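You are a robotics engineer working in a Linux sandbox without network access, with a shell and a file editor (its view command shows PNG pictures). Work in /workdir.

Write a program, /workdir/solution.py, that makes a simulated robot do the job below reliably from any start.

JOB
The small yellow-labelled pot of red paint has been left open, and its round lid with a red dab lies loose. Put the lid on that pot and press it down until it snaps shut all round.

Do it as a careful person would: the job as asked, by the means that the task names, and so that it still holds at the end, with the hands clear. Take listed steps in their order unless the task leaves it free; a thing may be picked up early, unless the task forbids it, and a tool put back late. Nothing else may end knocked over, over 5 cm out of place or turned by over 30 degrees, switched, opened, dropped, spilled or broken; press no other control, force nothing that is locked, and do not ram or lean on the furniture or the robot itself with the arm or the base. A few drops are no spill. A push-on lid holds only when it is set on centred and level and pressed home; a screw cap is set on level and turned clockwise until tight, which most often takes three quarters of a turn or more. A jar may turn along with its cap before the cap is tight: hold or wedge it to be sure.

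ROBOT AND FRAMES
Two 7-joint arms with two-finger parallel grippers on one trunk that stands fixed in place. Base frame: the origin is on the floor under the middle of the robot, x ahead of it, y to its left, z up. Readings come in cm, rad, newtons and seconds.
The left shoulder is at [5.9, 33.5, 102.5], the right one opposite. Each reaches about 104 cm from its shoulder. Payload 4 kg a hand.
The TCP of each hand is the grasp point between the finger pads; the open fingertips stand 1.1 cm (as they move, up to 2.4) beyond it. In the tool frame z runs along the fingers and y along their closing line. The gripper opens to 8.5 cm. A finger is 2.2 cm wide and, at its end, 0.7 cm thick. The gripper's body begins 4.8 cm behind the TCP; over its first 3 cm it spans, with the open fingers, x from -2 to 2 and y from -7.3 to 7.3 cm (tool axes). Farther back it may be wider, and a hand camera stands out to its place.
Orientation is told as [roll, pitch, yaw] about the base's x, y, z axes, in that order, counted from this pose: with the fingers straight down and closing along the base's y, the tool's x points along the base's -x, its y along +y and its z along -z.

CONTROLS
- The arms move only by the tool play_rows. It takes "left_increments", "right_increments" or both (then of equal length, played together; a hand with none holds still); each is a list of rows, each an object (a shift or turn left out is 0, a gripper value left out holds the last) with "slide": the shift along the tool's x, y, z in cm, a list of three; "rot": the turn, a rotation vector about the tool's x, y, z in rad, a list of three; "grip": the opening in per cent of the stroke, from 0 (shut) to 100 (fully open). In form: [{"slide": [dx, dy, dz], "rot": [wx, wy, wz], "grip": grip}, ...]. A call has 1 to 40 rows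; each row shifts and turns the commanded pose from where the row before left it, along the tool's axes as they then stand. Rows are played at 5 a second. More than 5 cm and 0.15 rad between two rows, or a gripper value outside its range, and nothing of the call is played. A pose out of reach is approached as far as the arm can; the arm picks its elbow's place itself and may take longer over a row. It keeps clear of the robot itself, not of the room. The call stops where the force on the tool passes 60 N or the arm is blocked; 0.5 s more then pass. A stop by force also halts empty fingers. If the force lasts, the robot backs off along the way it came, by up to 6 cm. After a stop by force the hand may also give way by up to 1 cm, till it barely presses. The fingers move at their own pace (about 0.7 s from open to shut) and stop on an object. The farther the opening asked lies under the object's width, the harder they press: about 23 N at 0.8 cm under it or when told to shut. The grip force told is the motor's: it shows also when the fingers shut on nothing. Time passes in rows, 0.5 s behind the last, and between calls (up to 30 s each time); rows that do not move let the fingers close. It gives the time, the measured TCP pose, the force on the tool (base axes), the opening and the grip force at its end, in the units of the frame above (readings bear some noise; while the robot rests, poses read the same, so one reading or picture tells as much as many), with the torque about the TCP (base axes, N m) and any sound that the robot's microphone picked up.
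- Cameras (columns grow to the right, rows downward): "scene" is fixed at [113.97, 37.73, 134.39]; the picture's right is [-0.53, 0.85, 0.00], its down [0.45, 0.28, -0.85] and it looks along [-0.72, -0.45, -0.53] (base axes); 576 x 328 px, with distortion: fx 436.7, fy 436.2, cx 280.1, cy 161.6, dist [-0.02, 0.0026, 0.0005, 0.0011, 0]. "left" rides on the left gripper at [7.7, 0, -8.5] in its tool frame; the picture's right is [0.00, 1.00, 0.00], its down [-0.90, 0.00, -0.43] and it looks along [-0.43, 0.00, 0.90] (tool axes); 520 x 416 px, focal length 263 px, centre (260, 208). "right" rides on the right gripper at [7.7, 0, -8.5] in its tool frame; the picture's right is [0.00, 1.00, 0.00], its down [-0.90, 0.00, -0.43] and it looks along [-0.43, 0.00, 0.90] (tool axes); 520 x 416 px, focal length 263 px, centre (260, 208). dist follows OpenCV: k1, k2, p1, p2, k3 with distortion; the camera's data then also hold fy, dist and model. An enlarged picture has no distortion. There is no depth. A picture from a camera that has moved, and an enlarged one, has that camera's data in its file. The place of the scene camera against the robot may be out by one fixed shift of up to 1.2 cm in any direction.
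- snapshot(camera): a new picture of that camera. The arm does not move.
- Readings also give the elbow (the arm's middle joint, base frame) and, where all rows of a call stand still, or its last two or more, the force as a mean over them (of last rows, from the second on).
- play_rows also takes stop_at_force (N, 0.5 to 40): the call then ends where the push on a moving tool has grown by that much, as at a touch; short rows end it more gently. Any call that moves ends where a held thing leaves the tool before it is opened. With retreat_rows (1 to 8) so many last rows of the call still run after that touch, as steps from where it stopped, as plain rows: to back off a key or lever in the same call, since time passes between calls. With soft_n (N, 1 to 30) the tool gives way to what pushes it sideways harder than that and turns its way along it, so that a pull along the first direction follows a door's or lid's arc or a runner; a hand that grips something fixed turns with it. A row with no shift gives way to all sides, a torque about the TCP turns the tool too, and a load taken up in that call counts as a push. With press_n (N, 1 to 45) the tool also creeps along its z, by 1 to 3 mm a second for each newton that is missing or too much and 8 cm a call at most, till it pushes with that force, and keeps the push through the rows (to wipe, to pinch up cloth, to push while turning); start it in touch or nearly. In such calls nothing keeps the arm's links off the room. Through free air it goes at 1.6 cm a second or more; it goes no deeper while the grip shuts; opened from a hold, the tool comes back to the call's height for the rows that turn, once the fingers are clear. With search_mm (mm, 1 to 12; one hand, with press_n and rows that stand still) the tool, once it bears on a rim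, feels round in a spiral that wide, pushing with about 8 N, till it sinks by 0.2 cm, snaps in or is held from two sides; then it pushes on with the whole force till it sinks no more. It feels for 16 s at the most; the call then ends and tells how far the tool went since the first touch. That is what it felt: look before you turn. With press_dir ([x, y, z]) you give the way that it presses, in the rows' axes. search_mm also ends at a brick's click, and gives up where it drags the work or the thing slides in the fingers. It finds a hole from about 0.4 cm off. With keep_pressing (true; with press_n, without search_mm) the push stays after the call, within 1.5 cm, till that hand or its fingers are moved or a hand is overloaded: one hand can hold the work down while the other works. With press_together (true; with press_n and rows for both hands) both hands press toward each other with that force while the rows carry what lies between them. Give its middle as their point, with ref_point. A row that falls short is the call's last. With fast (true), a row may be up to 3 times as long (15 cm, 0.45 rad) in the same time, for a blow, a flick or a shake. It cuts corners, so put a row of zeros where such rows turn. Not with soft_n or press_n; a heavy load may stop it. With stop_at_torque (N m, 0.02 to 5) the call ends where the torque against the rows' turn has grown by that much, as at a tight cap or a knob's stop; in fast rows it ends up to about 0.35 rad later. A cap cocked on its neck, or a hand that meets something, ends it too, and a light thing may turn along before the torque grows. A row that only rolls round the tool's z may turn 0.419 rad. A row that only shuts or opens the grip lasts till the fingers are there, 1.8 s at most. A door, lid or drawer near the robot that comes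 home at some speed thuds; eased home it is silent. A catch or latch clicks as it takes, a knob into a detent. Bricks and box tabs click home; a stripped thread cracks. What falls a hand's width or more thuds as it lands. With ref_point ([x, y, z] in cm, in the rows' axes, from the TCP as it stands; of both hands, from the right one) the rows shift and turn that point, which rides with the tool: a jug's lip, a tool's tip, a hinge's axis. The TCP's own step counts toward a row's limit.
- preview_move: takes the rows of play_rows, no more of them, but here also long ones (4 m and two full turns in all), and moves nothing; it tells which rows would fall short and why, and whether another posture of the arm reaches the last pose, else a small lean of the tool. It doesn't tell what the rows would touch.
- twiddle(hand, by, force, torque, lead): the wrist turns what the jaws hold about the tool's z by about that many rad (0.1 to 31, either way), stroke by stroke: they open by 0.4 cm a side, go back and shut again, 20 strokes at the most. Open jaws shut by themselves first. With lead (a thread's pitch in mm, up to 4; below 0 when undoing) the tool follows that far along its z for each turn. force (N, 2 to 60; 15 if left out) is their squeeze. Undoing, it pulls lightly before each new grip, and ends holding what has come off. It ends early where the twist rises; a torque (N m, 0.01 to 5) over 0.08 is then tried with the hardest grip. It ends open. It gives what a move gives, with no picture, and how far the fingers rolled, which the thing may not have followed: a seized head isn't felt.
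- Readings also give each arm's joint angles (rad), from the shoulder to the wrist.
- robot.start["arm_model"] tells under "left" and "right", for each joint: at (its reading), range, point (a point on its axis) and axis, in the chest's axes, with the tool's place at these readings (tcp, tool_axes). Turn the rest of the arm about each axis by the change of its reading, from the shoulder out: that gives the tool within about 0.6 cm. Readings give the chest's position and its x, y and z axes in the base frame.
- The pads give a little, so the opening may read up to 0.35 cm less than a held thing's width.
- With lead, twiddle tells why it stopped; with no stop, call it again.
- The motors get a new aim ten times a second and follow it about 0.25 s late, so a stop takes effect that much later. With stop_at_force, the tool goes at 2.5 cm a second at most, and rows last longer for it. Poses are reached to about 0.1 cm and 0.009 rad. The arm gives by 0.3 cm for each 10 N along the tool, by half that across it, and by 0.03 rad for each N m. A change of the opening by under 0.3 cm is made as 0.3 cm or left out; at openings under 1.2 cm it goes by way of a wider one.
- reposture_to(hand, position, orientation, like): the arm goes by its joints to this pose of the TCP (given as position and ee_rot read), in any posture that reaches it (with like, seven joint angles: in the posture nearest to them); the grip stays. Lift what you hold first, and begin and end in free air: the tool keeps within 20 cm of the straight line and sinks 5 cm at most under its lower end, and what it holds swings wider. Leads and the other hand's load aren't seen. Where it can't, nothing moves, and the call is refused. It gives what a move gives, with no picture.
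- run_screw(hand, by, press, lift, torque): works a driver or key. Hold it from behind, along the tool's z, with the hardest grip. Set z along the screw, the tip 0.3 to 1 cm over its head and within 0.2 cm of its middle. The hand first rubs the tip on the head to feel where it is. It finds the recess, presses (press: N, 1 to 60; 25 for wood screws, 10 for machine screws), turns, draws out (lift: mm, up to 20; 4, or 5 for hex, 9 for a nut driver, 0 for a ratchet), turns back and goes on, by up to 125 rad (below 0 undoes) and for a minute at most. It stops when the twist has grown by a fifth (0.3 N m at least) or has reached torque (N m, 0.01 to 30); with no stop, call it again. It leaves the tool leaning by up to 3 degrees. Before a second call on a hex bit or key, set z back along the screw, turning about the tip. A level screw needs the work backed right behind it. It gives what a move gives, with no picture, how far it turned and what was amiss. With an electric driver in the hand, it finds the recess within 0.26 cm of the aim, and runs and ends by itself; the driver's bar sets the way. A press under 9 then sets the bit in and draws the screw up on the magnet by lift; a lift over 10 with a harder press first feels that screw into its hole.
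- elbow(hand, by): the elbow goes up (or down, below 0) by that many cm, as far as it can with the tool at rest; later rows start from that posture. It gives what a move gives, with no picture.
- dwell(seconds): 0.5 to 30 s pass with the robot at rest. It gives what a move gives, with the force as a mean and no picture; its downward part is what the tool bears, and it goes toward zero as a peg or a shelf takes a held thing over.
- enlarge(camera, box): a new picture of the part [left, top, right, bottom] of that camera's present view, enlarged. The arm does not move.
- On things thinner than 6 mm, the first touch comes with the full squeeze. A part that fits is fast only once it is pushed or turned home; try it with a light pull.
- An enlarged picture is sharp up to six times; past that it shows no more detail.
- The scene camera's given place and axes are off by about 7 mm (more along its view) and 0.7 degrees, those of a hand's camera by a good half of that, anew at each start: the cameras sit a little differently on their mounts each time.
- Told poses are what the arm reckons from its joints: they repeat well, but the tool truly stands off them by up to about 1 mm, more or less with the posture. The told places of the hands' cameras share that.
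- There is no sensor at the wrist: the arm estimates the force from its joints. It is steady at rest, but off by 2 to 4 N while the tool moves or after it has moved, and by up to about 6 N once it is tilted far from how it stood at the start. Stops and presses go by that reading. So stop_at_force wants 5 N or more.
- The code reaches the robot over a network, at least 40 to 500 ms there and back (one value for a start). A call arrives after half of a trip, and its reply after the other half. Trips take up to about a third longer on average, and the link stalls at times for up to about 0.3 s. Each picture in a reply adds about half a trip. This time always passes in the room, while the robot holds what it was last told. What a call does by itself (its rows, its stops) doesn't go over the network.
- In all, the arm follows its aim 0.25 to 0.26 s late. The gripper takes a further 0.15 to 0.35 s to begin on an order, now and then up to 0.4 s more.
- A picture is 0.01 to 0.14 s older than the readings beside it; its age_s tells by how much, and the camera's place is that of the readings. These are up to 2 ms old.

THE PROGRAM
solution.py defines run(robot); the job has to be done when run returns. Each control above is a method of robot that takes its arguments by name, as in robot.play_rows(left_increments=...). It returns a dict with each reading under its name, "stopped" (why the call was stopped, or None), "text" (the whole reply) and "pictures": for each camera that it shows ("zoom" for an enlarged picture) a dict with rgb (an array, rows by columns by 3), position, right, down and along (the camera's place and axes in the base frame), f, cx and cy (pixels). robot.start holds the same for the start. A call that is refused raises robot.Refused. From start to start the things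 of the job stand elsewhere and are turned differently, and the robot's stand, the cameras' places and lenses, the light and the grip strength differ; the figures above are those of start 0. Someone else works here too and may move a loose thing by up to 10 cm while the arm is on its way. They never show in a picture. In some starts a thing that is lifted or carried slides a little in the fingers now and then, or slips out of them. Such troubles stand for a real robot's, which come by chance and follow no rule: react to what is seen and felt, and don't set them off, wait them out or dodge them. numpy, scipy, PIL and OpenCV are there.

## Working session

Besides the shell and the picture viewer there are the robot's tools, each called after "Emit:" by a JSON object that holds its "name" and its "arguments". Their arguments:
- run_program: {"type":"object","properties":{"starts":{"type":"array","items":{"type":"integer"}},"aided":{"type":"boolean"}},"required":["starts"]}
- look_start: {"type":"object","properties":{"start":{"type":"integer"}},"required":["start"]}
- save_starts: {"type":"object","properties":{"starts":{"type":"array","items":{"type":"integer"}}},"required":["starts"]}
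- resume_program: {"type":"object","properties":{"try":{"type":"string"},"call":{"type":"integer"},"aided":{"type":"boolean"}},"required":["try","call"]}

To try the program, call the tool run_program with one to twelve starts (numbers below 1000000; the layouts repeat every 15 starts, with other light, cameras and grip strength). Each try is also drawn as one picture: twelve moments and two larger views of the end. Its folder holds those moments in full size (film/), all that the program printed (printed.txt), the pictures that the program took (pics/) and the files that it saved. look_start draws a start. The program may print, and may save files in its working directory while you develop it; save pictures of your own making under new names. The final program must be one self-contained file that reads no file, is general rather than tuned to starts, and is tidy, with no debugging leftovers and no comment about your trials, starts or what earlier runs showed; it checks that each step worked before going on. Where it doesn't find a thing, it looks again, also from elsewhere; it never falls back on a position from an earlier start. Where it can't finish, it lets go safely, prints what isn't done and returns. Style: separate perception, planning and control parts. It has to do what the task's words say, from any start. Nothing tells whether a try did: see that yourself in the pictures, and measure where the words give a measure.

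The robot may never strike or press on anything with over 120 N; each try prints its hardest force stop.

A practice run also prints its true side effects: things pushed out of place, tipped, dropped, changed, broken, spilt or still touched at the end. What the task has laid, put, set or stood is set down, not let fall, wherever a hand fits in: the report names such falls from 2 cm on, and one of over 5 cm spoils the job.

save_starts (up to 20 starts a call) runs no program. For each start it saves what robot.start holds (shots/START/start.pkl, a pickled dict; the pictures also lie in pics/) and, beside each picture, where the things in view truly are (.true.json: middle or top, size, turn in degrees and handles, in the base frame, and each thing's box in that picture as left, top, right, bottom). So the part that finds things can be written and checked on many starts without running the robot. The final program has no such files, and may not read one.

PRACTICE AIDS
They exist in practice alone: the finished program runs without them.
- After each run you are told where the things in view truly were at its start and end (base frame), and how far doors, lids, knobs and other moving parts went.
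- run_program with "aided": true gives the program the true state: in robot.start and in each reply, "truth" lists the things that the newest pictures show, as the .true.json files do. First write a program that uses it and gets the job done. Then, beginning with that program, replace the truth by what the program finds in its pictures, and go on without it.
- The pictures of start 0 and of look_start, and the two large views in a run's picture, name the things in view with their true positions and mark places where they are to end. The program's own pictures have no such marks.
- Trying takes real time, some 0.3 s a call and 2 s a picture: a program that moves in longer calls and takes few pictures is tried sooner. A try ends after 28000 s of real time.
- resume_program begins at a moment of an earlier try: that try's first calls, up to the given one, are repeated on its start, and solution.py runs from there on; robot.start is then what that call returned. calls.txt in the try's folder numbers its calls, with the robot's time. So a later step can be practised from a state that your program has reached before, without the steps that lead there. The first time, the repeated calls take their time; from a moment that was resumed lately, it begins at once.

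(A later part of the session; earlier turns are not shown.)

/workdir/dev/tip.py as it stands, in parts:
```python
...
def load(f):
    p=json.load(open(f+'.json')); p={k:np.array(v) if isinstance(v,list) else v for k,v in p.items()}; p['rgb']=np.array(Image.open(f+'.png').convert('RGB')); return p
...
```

View /workdir/start0/pics/000_scene.png

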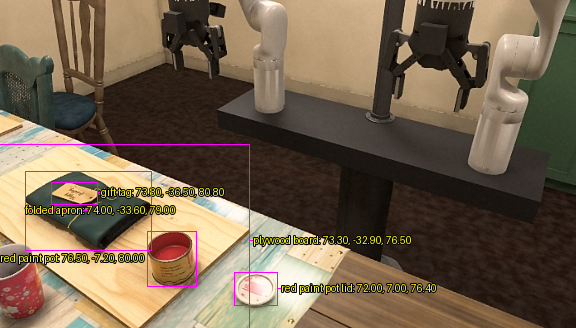

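```bash
cd /workdir && ls runs/006_start0 runs/006_start0/pics runs/011_start3; cat runs/006_start0/calls.txt | cut -c1-220; echo; cat runs/006_start0/printed.txt | cut -c1-260 | head -60
```

```text
runs/006_start0:
calls.txt
data.pkl
film
film.png
pics
printed.txt
solution.py

runs/006_start0/pics:
000_left.json
000_left.png
000_right.json
000_right.png
000_scene.json
000_scene.png
005_right.json
005_right.png
008_right.json
008_right.png
009_zoom.json
009_zoom.png
010_zoom.json
010_zoom.png
012_right.json
012_right.png
013_zoom.json
013_zoom.png
021_right.json
021_right.png
022_zoom.json
022_zoom.png
024_right.json
024_right.png
026_zoom.json
026_zoom.png
027_right.json
027_right.png
028_zoom.json
028_zoom.png
031_right.json
031_right.png
032_zoom.json
032_zoom.png
038_right.json
038_right.png
039_zoom.json
039_zoom.png
051_right.json
051_right.png
052_zoom.json
052_zoom.png

runs/011_start3:
calls.txt
film
film.png
printed.txt
solution.py
1 1.9 s play_rows
2 5.1 s play_rows
3 8.7 s play_rows
4 9.0 s snapshot
5 11.7 s play_rows
6 12.0 s snapshot
7 12.4 s enlarge
8 12.9 s enlarge
9 14.7 s play_rows
10 15.0 s snapshot
11 15.5 s enlarge
12 16.7 s play_rows
13 19.4 s play_rows
14 20.8 s play_rows
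15 22.8 s play_rows
16 24.6 s play_rows
17 25.0 s snapshot
18 25.4 s enlarge
19 27.8 s play_rows
20 28.1 s snapshot
21 28.6 s enlarge
22 29.1 s snapshot
23 29.6 s enlarge
24 31.3 s play_rows
25 32.7 s play_rows
26 33.0 s snapshot
27 33.5 s enlarge
28 36.8 s play_rows
29 38.6 s play_rows
30 40.0 s play_rows
31 40.3 s snapshot
32 40.8 s enlarge
33 42.9 s play_rows
34 46.5 s play_rows
35 48.3 s play_rows
36 50.1 s play_rows
37 52.0 s play_rows
38 53.8 s play_rows
39 55.0 s play_rows
40 57.0 s play_rows
41 57.3 s snapshot
42 57.8 s enlarge

0 {'red paint pot lid': {'name': 'red paint pot lid', 'centre': [72.0, 7.0, 76.4], 'size': [7.0, 7.0, 0.8], 'yaw': -90.0, 'tilt': 0, 'foot_top_z': [76.0, 76.8]}, 'red paint pot': {'name': 'red paint pot', 'centre': [76.5, -7.2, 80.0], 'size': [7.2, 7.2, 5.8], 
tilt 0.3
  off [ 0.05 -0.05  0.84] stopped in row 9 (right hand): the force on the tool changed by as muc
touch drop 0.3 1.49 model 1.38 [0.3, -2.8, 1.4]
closed tcp [71.9   6.9  78.11] gap 6.96 23.0 lid [72.0, 6.9, 76.5] 1 [76.0, 77.0] pot [76.5, -7.2, 80.0] []
lifted tcp [71.88  6.95 86.66] gap 6.96 22.7 lid [72.0, 7.0, 85.0] 1 [84.5, 85.5] pot [76.5, -7.2, 80.0] []
beside tcp [68.88 -9.96 86.72] gap 6.96 22.8 lid [69.0, -9.9, 85.1] 1 [84.6, 85.6] pot [76.5, -7.2, 80.0] []
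offset 0.15 +x
hover tcp [76.47 -7.1  85.72] gap 6.96 22.6 lid [76.6, -7.1, 84.1] 1 [83.6, 84.6] pot [76.5, -7.2, 80.0] []
  off [0.07 0.05 1.05] stopped in row 11 (right hand): the force on the tool changed by as mu
down tcp [76.59 -7.12 84.81] gap 6.96 23.2 lid [76.7, -7.1, 83.2] 1 [82.7, 83.7] pot [76.5, -7.2, 80.0] []
open tcp [76.59 -7.11 84.81] gap 8.48 0.0 lid [76.7, -7.1, 83.0] 0 [82.6, 83.4] pot [76.5, -7.2, 80.0] []
up tcp [76.5  -7.07 88.89] gap 8.48 0.0 lid [76.7, -7.1, 83.0] 0 [82.6, 83.4] pot [76.5, -7.2, 80.0] []
  off [-0.03 -0.02  1.09] stopped in row 14 (right hand): the force on the tool changed by as mu
touch tcp [76.99 -7.   86.11] gap 0.0 13.0 lid [76.7, -7.1, 83.0] 0 [82.6, 83.4] pot [76.5, -7.2, 80.0] []
touch drop shut 0.3 2.71 model 2.62
press 10 [-0.8, -0.8, 8.8] tcp [77.01 -6.99 86.07] gap 0.0 13.5 lid [76.8, -7.1, 83.0] 0 [82.6, 83.4] pot [76.5, -7.2, 80.0] []
press 15 [-2.0, -2.9, 13.7] tcp [77.06 -6.96 85.89] gap 0.0 12.6 lid [76.8, -7.1, 82.8] 0 [82.4, 83.2] pot [76.5, -7.2, 80.0] []
press 20 [-4.6, -2.6, 20.4] tcp [77.1  -6.95 85.88] gap 0.0 12.8 lid [76.8, -7.1, 82.8] 0 [82.4, 83.2] pot [76.6, -7.2, 80.0] []
press 25 [-6.4, -4.4, 25.1] tcp [77.17 -6.93 85.88] gap 0.0 13.1 lid [76.9, -7.0, 82.8] 0 [82.4, 83.2] pot [76.6, -7.2, 80.0] []
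  off [-0.23 -0.07 -2.31] 
end tcp [76.92 -7.02 87.66] gap 8.51 0.2 lid [76.8, -7.1, 82.8] 0 [82.5, 83.2] pot [76.6, -7.2, 80.0] []
```

```bash
cd /workdir && python3 - <<'E'
import json,glob,pickle
for i in range(15):
    t=json.load(open(glob.glob(f'shots/{i}/**/*scene*.true.json',recursive=True)[0]))
    s=pickle.load(open(f'shots/{i}/start.pkl','rb'))
    things=t if isinstance(t,list) else t.get('things',t)
    print(i,[(x['name'][-9:],x.get('centre') or x.get('top')) for x in things if 'red paint' in x['name']],s['right_position'],s['right_joint angles'][6],s['left_position'],s['left_joint angles'][6],s['chest position'])
print(json.dumps(t)[:2500])
E
```

```text
0 [('paint pot', [76.5, -7.2, 80.0]), ('t pot lid', [72.0, 7.0, 76.4])] [49.74, -21.99, 103.05] 2.525 [48.63, 24.19, 106.72] 2.805 [-0.0, -0.01, 102.46]
1 [('paint pot', [84.9, -17.4, 80.0])] [53.48, -38.36, 103.66] -2.656 [43.56, 14.79, 106.49] 2.505 [-0.0, 0.0, 102.5]
2 [('paint pot', [74.7, -15.2, 80.0]), ('t pot lid', [72.0, 7.0, 76.4])] [48.73, -24.09, 101.71] 2.506 [44.49, 11.61, 107.18] 2.51 [0.0, -0.01, 102.48]
3 [('paint pot', [83.9, -8.5, 80.0]), ('t pot lid', [77.0, 7.0, 76.4])] [41.14, -20.61, 110.51] 2.522 [44.0, 13.28, 104.99] 2.436 [-0.01, 0.01, 102.48]
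4 [('paint pot', [85.9, -10.1, 80.0]), ('t pot lid', [77.0, 7.0, 76.4])] [49.06, -23.41, 103.52] 2.461 [51.0, 18.64, 103.29] 2.503 [0.0, 0.0, 102.48]
5 [('paint pot', [76.8, -13.3, 80.0])] [48.61, -24.34, 103.94] 2.506 [43.5, 14.92, 105.57] 2.47 [-0.01, 0.01, 102.48]
6 [('paint pot', [74.6, -10.7, 80.0]), ('t pot lid', [82.0, 12.0, 76.4])] [41.82, -19.14, 106.87] 2.473 [51.15, 18.4, 102.2] 2.503 [0.0, 0.01, 102.46]
7 [('paint pot', [83.2, -12.7, 80.0])] [39.99, -22.73, 109.99] 2.501 [43.7, 14.44, 109.93] 2.553 [-0.01, 0.0, 102.47]
8 [('paint pot', [85.6, -15.0, 80.0])] [51.81, -34.3, 101.38] 2.583 [44.12, 12.73, 108.13] 2.545 [-0.01, 0.0, 102.49]
9 [('paint pot', [76.7, -14.7, 80.0]), ('t pot lid', [72.0, 7.0, 76.4])] [42.17, -18.33, 109.71] 2.546 [51.2, 18.27, 100.56] 2.464 [0.02, 0.0, 102.48]
10 [('paint pot', [85.6, -7.8, 80.0]), ('t pot lid', [82.0, 12.0, 76.4])] [43.6, -14.68, 105.22] 2.477 [51.27, 18.13, 103.77] 2.48 [0.01, 0.0, 102.48]
11 [('paint pot', [81.8, -15.6, 80.0])] [40.31, -22.18, 109.94] 2.484 [44.8, 10.55, 106.27] 2.47 [0.01, 0.0, 102.48]
12 [('paint pot', [72.9, -14.6, 80.0])] [41.87, -19.03, 107.3] 2.552 [43.17, 15.79, 110.19] 2.618 [0.01, 0.01, 102.48]
13 [('paint pot', [83.2, -5.9, 80.0]), ('t pot lid', [72.0, 12.0, 76.4])] [43.92, -13.6, 109.43] 2.517 [50.45, 20.34, 102.12] 2.491 [-0.0, -0.02, 102.47]
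14 [('paint pot', [72.3, -12.9, 80.0]), ('t pot lid', [72.0, 7.0, 76.4])] [52.73, -34.03, 101.9] 2.621 [51.66, 16.97, 101.05] 2.508 [-0.0, 0.01, 102.48]
{"time_s": 0.0, "things": [{"name": "red paint pot", "centre": [72.3, -12.9, 80.0], "size": [7.2, 7.2, 5.8], "yaw": -125.0, "tilt": 0, "foot_top_z": [77.1, 82.9], "box": [223, 231, 268, 285]}, {"name": "gift tag", "centre": [73.8, -36.5, 80.8], "size": [9.5, 4.6, 0.1], "yaw": -82.0, "tilt": 0, "foot_top_z": [80.8, 80.9], "box": [77, 248, 137, 278]}, {"name": "folded apron", "centre": [74.0, -33.6, 79.0], "size": [23.3, 13.5, 3.7], "yaw": -90.0, "tilt": 0, "foot_top_z": [77.1, 80.8], "box": [46, 231, 197, 309]}, {"name": "plywood board", "centre": [73.3, -32.9, 76.5], "size": [60.0, 28.5, 1.1], "yaw": -93.0, "tilt": 0, "foot_top_z": [76.0, 77.1], "box": [-17, 197, 304, 331]}, {"name": "red paint pot lid", "centre": [72.0, 7.0, 76.4], "size": [7.0, 7.0, 0.8], "yaw": -90.0, "tilt": 0, "foot_top_z": [76.0, 76.8], "box": [338, 249, 377, 285]}]}
```

```bash
cd /workdir && sed -n '/^def run/,$p' runs/006_start0/solution.py; grep -h "left the tool" -r runs/*/printed.txt | head; cat runs/002_start0/printed.txt | cut -c1-300 | head -60
```

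```text
def run(robot):
    idx=min(KEYS,key=lambda i:np.linalg.norm(np.array(KEYS[i])-robot.start['right_position'][:2]))
    data=[]; T={}
    a=Arm2(robot,'right'); b=Arm2(robot,'left')
    def upd(r):
        for n in (LID,POT):
            t=truth(r,n)
            if t: T[n]=t
    def keep(tag,r):
        upd(r); pic=list(r['pictures'].values())[0]
        data.append(dict(tag=tag,pic=pic,truth=dict(T),p=a.p,R=a.R,gap=a.last['right_finger_gap']))
    def zoom(tag,c,rad=4.6):
        r=robot.snapshot(camera='right'); keep(tag+'_wide',r); pic=r['pictures']['right']
        u,v=project(pic,c); hh=rad*pic['f']/((c-pic['position'])@pic['along']); hw=hh*1.25
        u=np.clip(u,hw,520-hw); v=np.clip(v,hh,416-hh)
        keep(tag,robot.enlarge(camera='right',box=[int(u-hw),int(v-hh),int(u+hw),int(v+hh)]))
    def top(n): return np.array(T[n]['centre'][:2]+[T[n]['foot_top_z'][1]])
    def state(tag): upd(a.last); print(tag,'tcp',a.p,'gap',a.last['right_finger_gap'],a.last['right_finger_force'],'lid',T[LID]['centre'],T[LID]['tilt'],T[LID]['foot_top_z'],'pot',T[POT]['centre'],[l for l in a.last['text'].split('\n') if 'heard' in l])
    try:
        upd(robot.start)
        b.go(np.array([42,38,106.]),settle=0)
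        a.go(np.array([52,-18,104.]),ori(0.2,0.25,np.pi/2),settle=0)
        a.go(np.array([60,-8,102.]),ori(0.4,0.55))
        keep('survey',robot.snapshot(camera='right'))
        print(idx,T)
        lid,pot=top(LID),top(POT)
        th=max(a.need(lid+[0,0,10]),a.need(pot+[0,0,5])); print('tilt',th)
        def frame(c):
            h=a.heading(c); return ori(h,th),np.array([np.cos(h),np.sin(h),0])
        def tcp(corner,R,reach): return corner-R@np.array([-1.1,0,reach])
        R,fw=frame(lid)
        a.go(tcp(lid+[0,0,8]-2*fw,R,1.6),R); upd(a.last); lid=top(LID)
        zoom('lid',lid)
        keep('fingers',robot.enlarge(camera='right',box=[125,200,395,416]))
        lid=top(LID); R,fw=frame(lid)
        corner=lid-[0,0,0.8]-0.5/np.tan(2*th)*fw
        a.go(tcp(corner+[0,0,2],R,1.6),R); zoom('lid_low',lid)
        a.go(a.cp-[0,0,1.2],settle=0)
        a.go(a.cp-[0,0,2.0],step=0.2,settle=0,stop_at_force=6); 
        print('touch drop',th,round(a.p[2]-76,2),'model',round(1.1*np.cos(th)+1.1*np.sin(th),2),a.last['right_force'])
        a.go(a.cp+[0,0,0.55*np.cos(th)+0.1])
        a.play([{'grip':65},{},{}]); state('closed')
        a.go(a.cp+[0,0,8.5]); state('lifted'); zoom('held',top(LID))
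        pot=top(POT); R2,fw=frame(pot)
        off=a.R.T@(top(LID)-[0,0,0.8]-a.p)
        a.go(pot+[0,0,1.8]-8*fw-R2@off,R2); state('beside'); zoom('pot',top(POT)); zoom('held2',top(LID))
        pot=top(POT)
        mag=[0.15,0.25,0.35,0.5][idx%4]; d=[fw,-fw,np.cross([0,0,1],fw)][idx%3]*mag; print('offset',mag,'+x -x y'.split()[idx%3])
        a.go(pot+d+[0,0,1.8]-R2@off,R2,settle=0); a.go(a.cp-[0,0,1.0]); state('hover'); zoom('hover',top(LID))
        a.go(a.cp-[0,0,2.0],step=0.15,settle=0,stop_at_force=6); state('down')
        a.play([{'grip':100},{},{}]); state('open')
        a.go(a.cp+[0,0,4]); state('up'); zoom('set',top(LID))
        lid=top(LID); R3=ori(a.heading(lid),a.need(lid+[0,0,5]))
        a.go(tcp(lid+[0,0,2],R3,2.4),R3,grip=0)
        a.go(a.cp-[0,0,3.0],step=0.2,settle=0,stop_at_force=6); state('touch'); 
        t3=a.need(lid+[0,0,5]); print('touch drop shut',t3,round(a.p[2]-top(LID)[2],2),'model',round(2.4*np.cos(t3)+1.1*np.sin(t3),2))
        for f in (10,15,20,25):
            a.play([{}]*5,press_n=f,press_dir=(R3.T@[0,0,-1.]).tolist()); state('press %d %s'%(f,a.last['right_force']))
        a.cp=a.p
        a.go(a.cp+[0,0,3],settle=0); a.go(a.cp+[0,0,1],grip=100,settle=5); state('end'); zoom('shut',top(LID))
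    finally:
        pickle.dump(data,open('data.pkl','wb'))
  off [-0.09 -0.01 -0.1 ] stopped in row 4 (right hand): the held thing left the tool; the comma
  off [-0.07  0.03 -0.01] stopped in row 3 (right hand): the held thing left the tool; the comma
[{'name': 'red paint pot', 'centre': [76.5, -7.2, 80.0], 'size': [7.2, 7.2, 5.8], 'yaw': -111.0, 'tilt': 0, 'foot_top_z': [77.1, 82.9]}, {'name': 'gift tag', 'centre': [73.8, -36.5, 80.8], 'size': [9.5, 4.6, 0.1], 'yaw': -82.0, 'tilt': 0, 'foot_top_z': [80.8, 80.9]}, {'name': 'folded apron', 'centre
move right [70.99  6.38 94.62] err [ 0.08 -0.02  0.12] [ 0.002  0.001 -0.004] None [-1.1, -0.7, 0.1] [0.358, 1.098, -0.827, 0.572, 0.78, 1.335, 2.911] [] 3.4
move right [69.98  5.76 84.44] err [0.05 0.01 0.23] [-0.006 -0.004  0.003] None [-0.9, -0.6, 0.9] [0.286, 1.147, -0.81, 0.853, 0.855, 1.086, 2.777] [] 4.9
clock: 4.9
left_position: [48.62, 24.18, 106.73]
left_ee_rot: [0.0, 0.0, 0.0]
left_force: [0.4, 1.2, 1.0]
left_torque: [-0.05, 0.12, -0.18]
left_finger_gap: 8.51
left_finger_force: 0.0
left_joint angles: [-0.112, 0.337, -0.449, 1.415, 0.145, 1.421, 2.805]
left_elbow: [19.5, 35.09, 142.31]
right_position: [70.03, 5.77, 84.67]
right_ee_rot: [-0.007, -0.3, 0.555]
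right_force: [-0.9, -0.6, 0.9]
right_torque: [0.23, -0.11, 0.04]
right_finger_gap: 8.51
right_finger_force: 0.2
right_joint angles: [0.286, 1.147, -0.81, 0.853, 0.855, 1.086, 2.777]
right_elbow: [42.8, -22.89, 120.21]
right joints allow a turn about the tool's z of: [6.283, -0.349]
chest position: [-0.01, -0.01, 102.46]
chest axes: [[1.0, 0.0, 0.0001], [0.0, 1.0, 0.0], [-0.0001, 0.0, 1.0]]
taken dict_keys(['stopped', 'text', 'taken', 'truth', 'pictures'])
3.71 times; it has an f, cx and cy of its own {'position': array([61.56,  0.68, 90.25]), 'right': array([-0.5247,  0.8512, -0.0066]), 'down': array([0.6253, 0.3907, 0.6755]), 'along': array([ 0.5777,  0.3503, -0.7374]), 'f': 975.4, 'cx': 260.0, 'cy': 211.7, 'age_s': 0.122, 'rgb': (416, 520, 3)}
move right [69.33  5.36 93.29] err [-0.04 -0.02 -0.33] [ 0.     0.004 -0.004] None [-0.1, -1.8, -0.4] [0.805, 0.735, 0.422, 1.649, 1.068, -0.255, 1.902] [] 9.4
move right [67.32  4.14 81.15] err [-0.02 -0.04 -0.03] [ 0.005 -0.004  0.004] None [1.0, -2.0, 0.7] [0.96, 1.011, 0.674, 1.784, 0.604, -0.607, 2.166] [] 11.2
clock: 11.2
left_position: [48.63, 24.19, 106.72]
left_ee_rot: [0.0, 0.0, 0.0]
left_force: [-0.7, 0.9, 0.1]
left_torque: [0.01, 0.01, -0.17]
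left_finger_gap: 8.51
left_finger_force: 0.1
left_joint angles: [-0.112, 0.337, -0.449, 1.415, 0.145, 1.421, 2.805]
left_elbow: [19.5, 35.09, 142.31]
right_position: [67.3, 4.1, 81.12]
right_ee_rot: [0.003, -0.906, 0.551]
right_force: [1.0, -2.0, 0.7]
right_torque: [0.49, -0.04, 0.24]
right_finger_gap: 8.51
right_finger_force: 0.0
right_joint angles: [0.96, 1.011, 0.674, 1.784, 0.604, -0.607, 2.166]
right_elbow: [27.1, -4.0, 124.49]
right joints allow a turn about the tool's z of: [6.283, -2.618]
chest position: [-0.0, -0.01, 102.46]
chest axes: [[1.0, 0.0, 0.0], [0.0, 1.0, 0.0], [0.0, 0.0, 1.0]]
taken dict_keys(['stopped', 'text', 'taken', 'truth', 'pictures'])
3.71 times; it has an f, cx and cy of its own {'position': array([57.6 , -1.83, 80.25]), 'right': array([-0.5259,  0.8506,  0.0017]), 'down': array([0.1873, 0.1139, 0.9757]), 'along': array([ 0.8297,  0.5134, -0.2192]), 'f': 975.4, 'cx': 267.4, 'cy': 189.4, 'age_s': 0.106, 'rgb': (416, 520, 3)}
move right [67.3   4.1  93.12] err [-0.03  0.12  0.03] [-0.001  0.002  0.   ] None [0.6, -1.2, 0.5] [0.874, 0.712, 0.522, 1.744, 0.969, -0.332, 1.984] [] 14.3
move right [ 75.39  -7.61 100.72] err [ 0.07  0.   -0.02] [ 0.001 -0.002  0.001] None [0.0, -1.3, 0.0] [0.154, 1.018, -0.873, 0.562, 0.785, 1.431, 2.918] [] 18.6
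move right [74.28 -8.03 90.54] err [-0.04 -0.12  0.02] [-0.002  0.001  0.001] None [-1.0, -0.9, 1.0] [0.061, 1.04, -0.836, 0.906, 0.81, 1.148, 2.777] [] 20.1
clock: 20.1
left_position: [48.63, 24.19, 106.72]
left_ee_rot: [0.0, 0.0, 0.0]
left_force: [0.3, 2.2, -0.3]
left_torque: [-0.17, 0.03, 0.08]
left_finger_gap: 8.51
left_finger_force: 0.1
left_joint angles: [-0.112, 0.337, -0.449, 1.415, 0.145, 1.421, 2.805]
```

View /workdir/runs/006_start0/film.png

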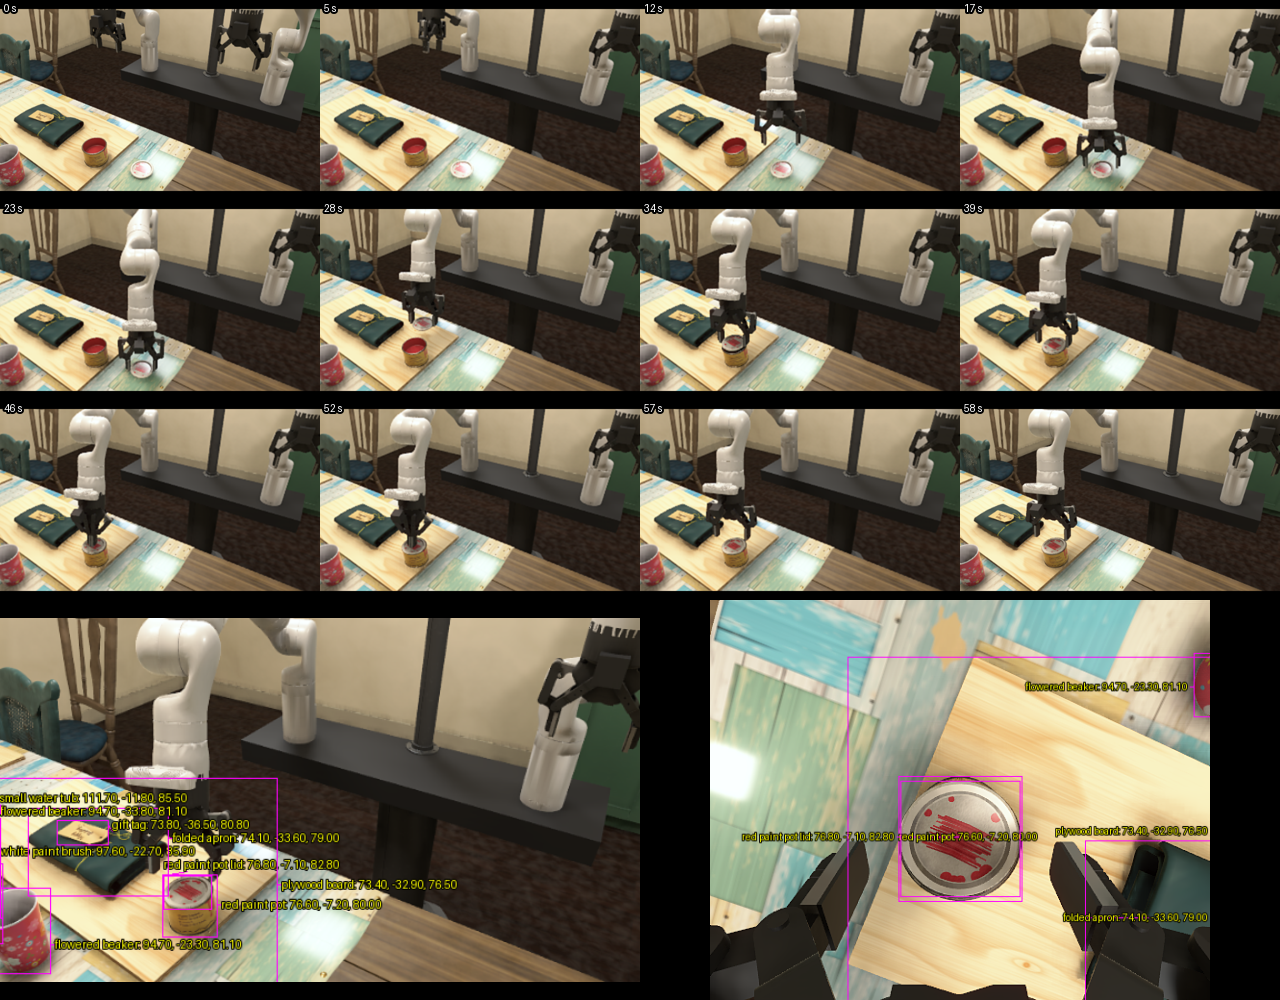

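```bash
cd /workdir && grep -rh "heard" runs/*/printed.txt | grep -o "'heard[^']*'" | sort | uniq -c; grep -rhoE "stopped in row[^\[]*" runs/*/printed.txt | sed 's/[0-9]\+/N/g' | cut -c1-330 | sort | uniq -c | sort -rn | head -8; python3 dev/evalp.py | tail -18; nproc
```

```text
      7 'heard: snap'
     30 stopped in row N (right hand): the force on the tool changed by as mu
      7 stopped in row N (right hand): the force on the tool changed by as muc
      3 stopped in row N (right hand): the force on the tool changed by as much as was asked; the commanded pose now lies on the row's line, as far along as the tool got"]
      3 stopped in row N (right hand): the force on the tool changed by as much as was asked; the commanded pose now lies on the row's line, as far along as the tool got t N.N
      3 stopped in row N (right hand): the force on the tool changed by as much as was asked; the commanded pose now lies on the row's line, as far along as the tool got 
      2 stopped in row N (right hand): the held thing left the tool; the comma
      1 stopped in row N (right hand): the arm was blocked; the commanded pose is now the measured one']
      1 stopped in row N (right hand): the arm was blocked; the commanded pose is now the measured one t N.N
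8/ [ 0.10 -0.08 -0.20] s0.89|[ 0.17 -0.17 -0.09] s0.88|[ 0.01 -0.05  0.03] s1.00 0/0|[-0.03  0.01 -0.01] s0.93 1/1|[-0.03 -0.02 -0.03] s0.94|[-0.07 -0.02  0.03] s0.96 0/0|
9/ [ 0.13  0.17 -0.28] s0.89|[ 0.05  0.04  0.06] s0.93|[ 0.05  0.04  0.03] s0.98 0/0|[ 0.01  0.07  0.03] s0.90 2/3|[ 0.02  0.06  0.06] s0.95|[ 0.05  0.06  0.01] s0.95 5/5|
10 [ 0.27  0.02 -0.06] s0.87|[ 0.23 -0.06  0.18] s0.90|[ 0.09 -0.03  0.05] s1.00 0/0|[ 0.04 -0.02  0.01] s0.95 0/1|[ 0.04 -0.01  0.08] s0.96|[ 0.04  0.03  0.01] s0.99 5/6|
11 [ 0.25 -0.12 -0.07] s0.87|[ 0.36 -0.20 -0.08] s0.82|[ 0.09 -0.06 -0.00] s1.00 0/0|[ 0.02 -0.01 -0.02] s0.94 3/3|[ 0.07 -0.04  0.03] s0.95|[ 0.06 -0.05 -0.02] s0.99 7/8|
time survey 0.5606122342022982 0.019836079723940376
survey lid [ 0.12  0.11 -0.18] [ 0.08  0.13  0.12]
survey [ 0.17 -0.02 -0.13] [ 0.09  0.10  0.17]
time lid 0.23768776113336737 0.006249245461305001
lid lid [ 0.03  0.01  0.02] [ 0.05  0.05  0.05]
time lid_low 0.23510473424738104 0.007369093387578723
lid_low lid [ 0.01 -0.00 -0.00] [ 0.04  0.03  0.05]
time held2 0.23732250387018378 0.009112664301395438
held2 lid [-0.01  0.01 -0.00] [ 0.06  0.04  0.05]
time pot 0.14860716733065518 0.005554488615535057
pot [ 0.02  0.01  0.01] [ 0.04  0.04  0.07]
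rel [ 0.03 -0.00  0.01] [ 0.04  0.04  0.06]
time set 1.0232970931313254 0.7200509663220811
set lid [ 0.02 -0.00  0.01] [ 0.07  0.05  0.05]
2
```

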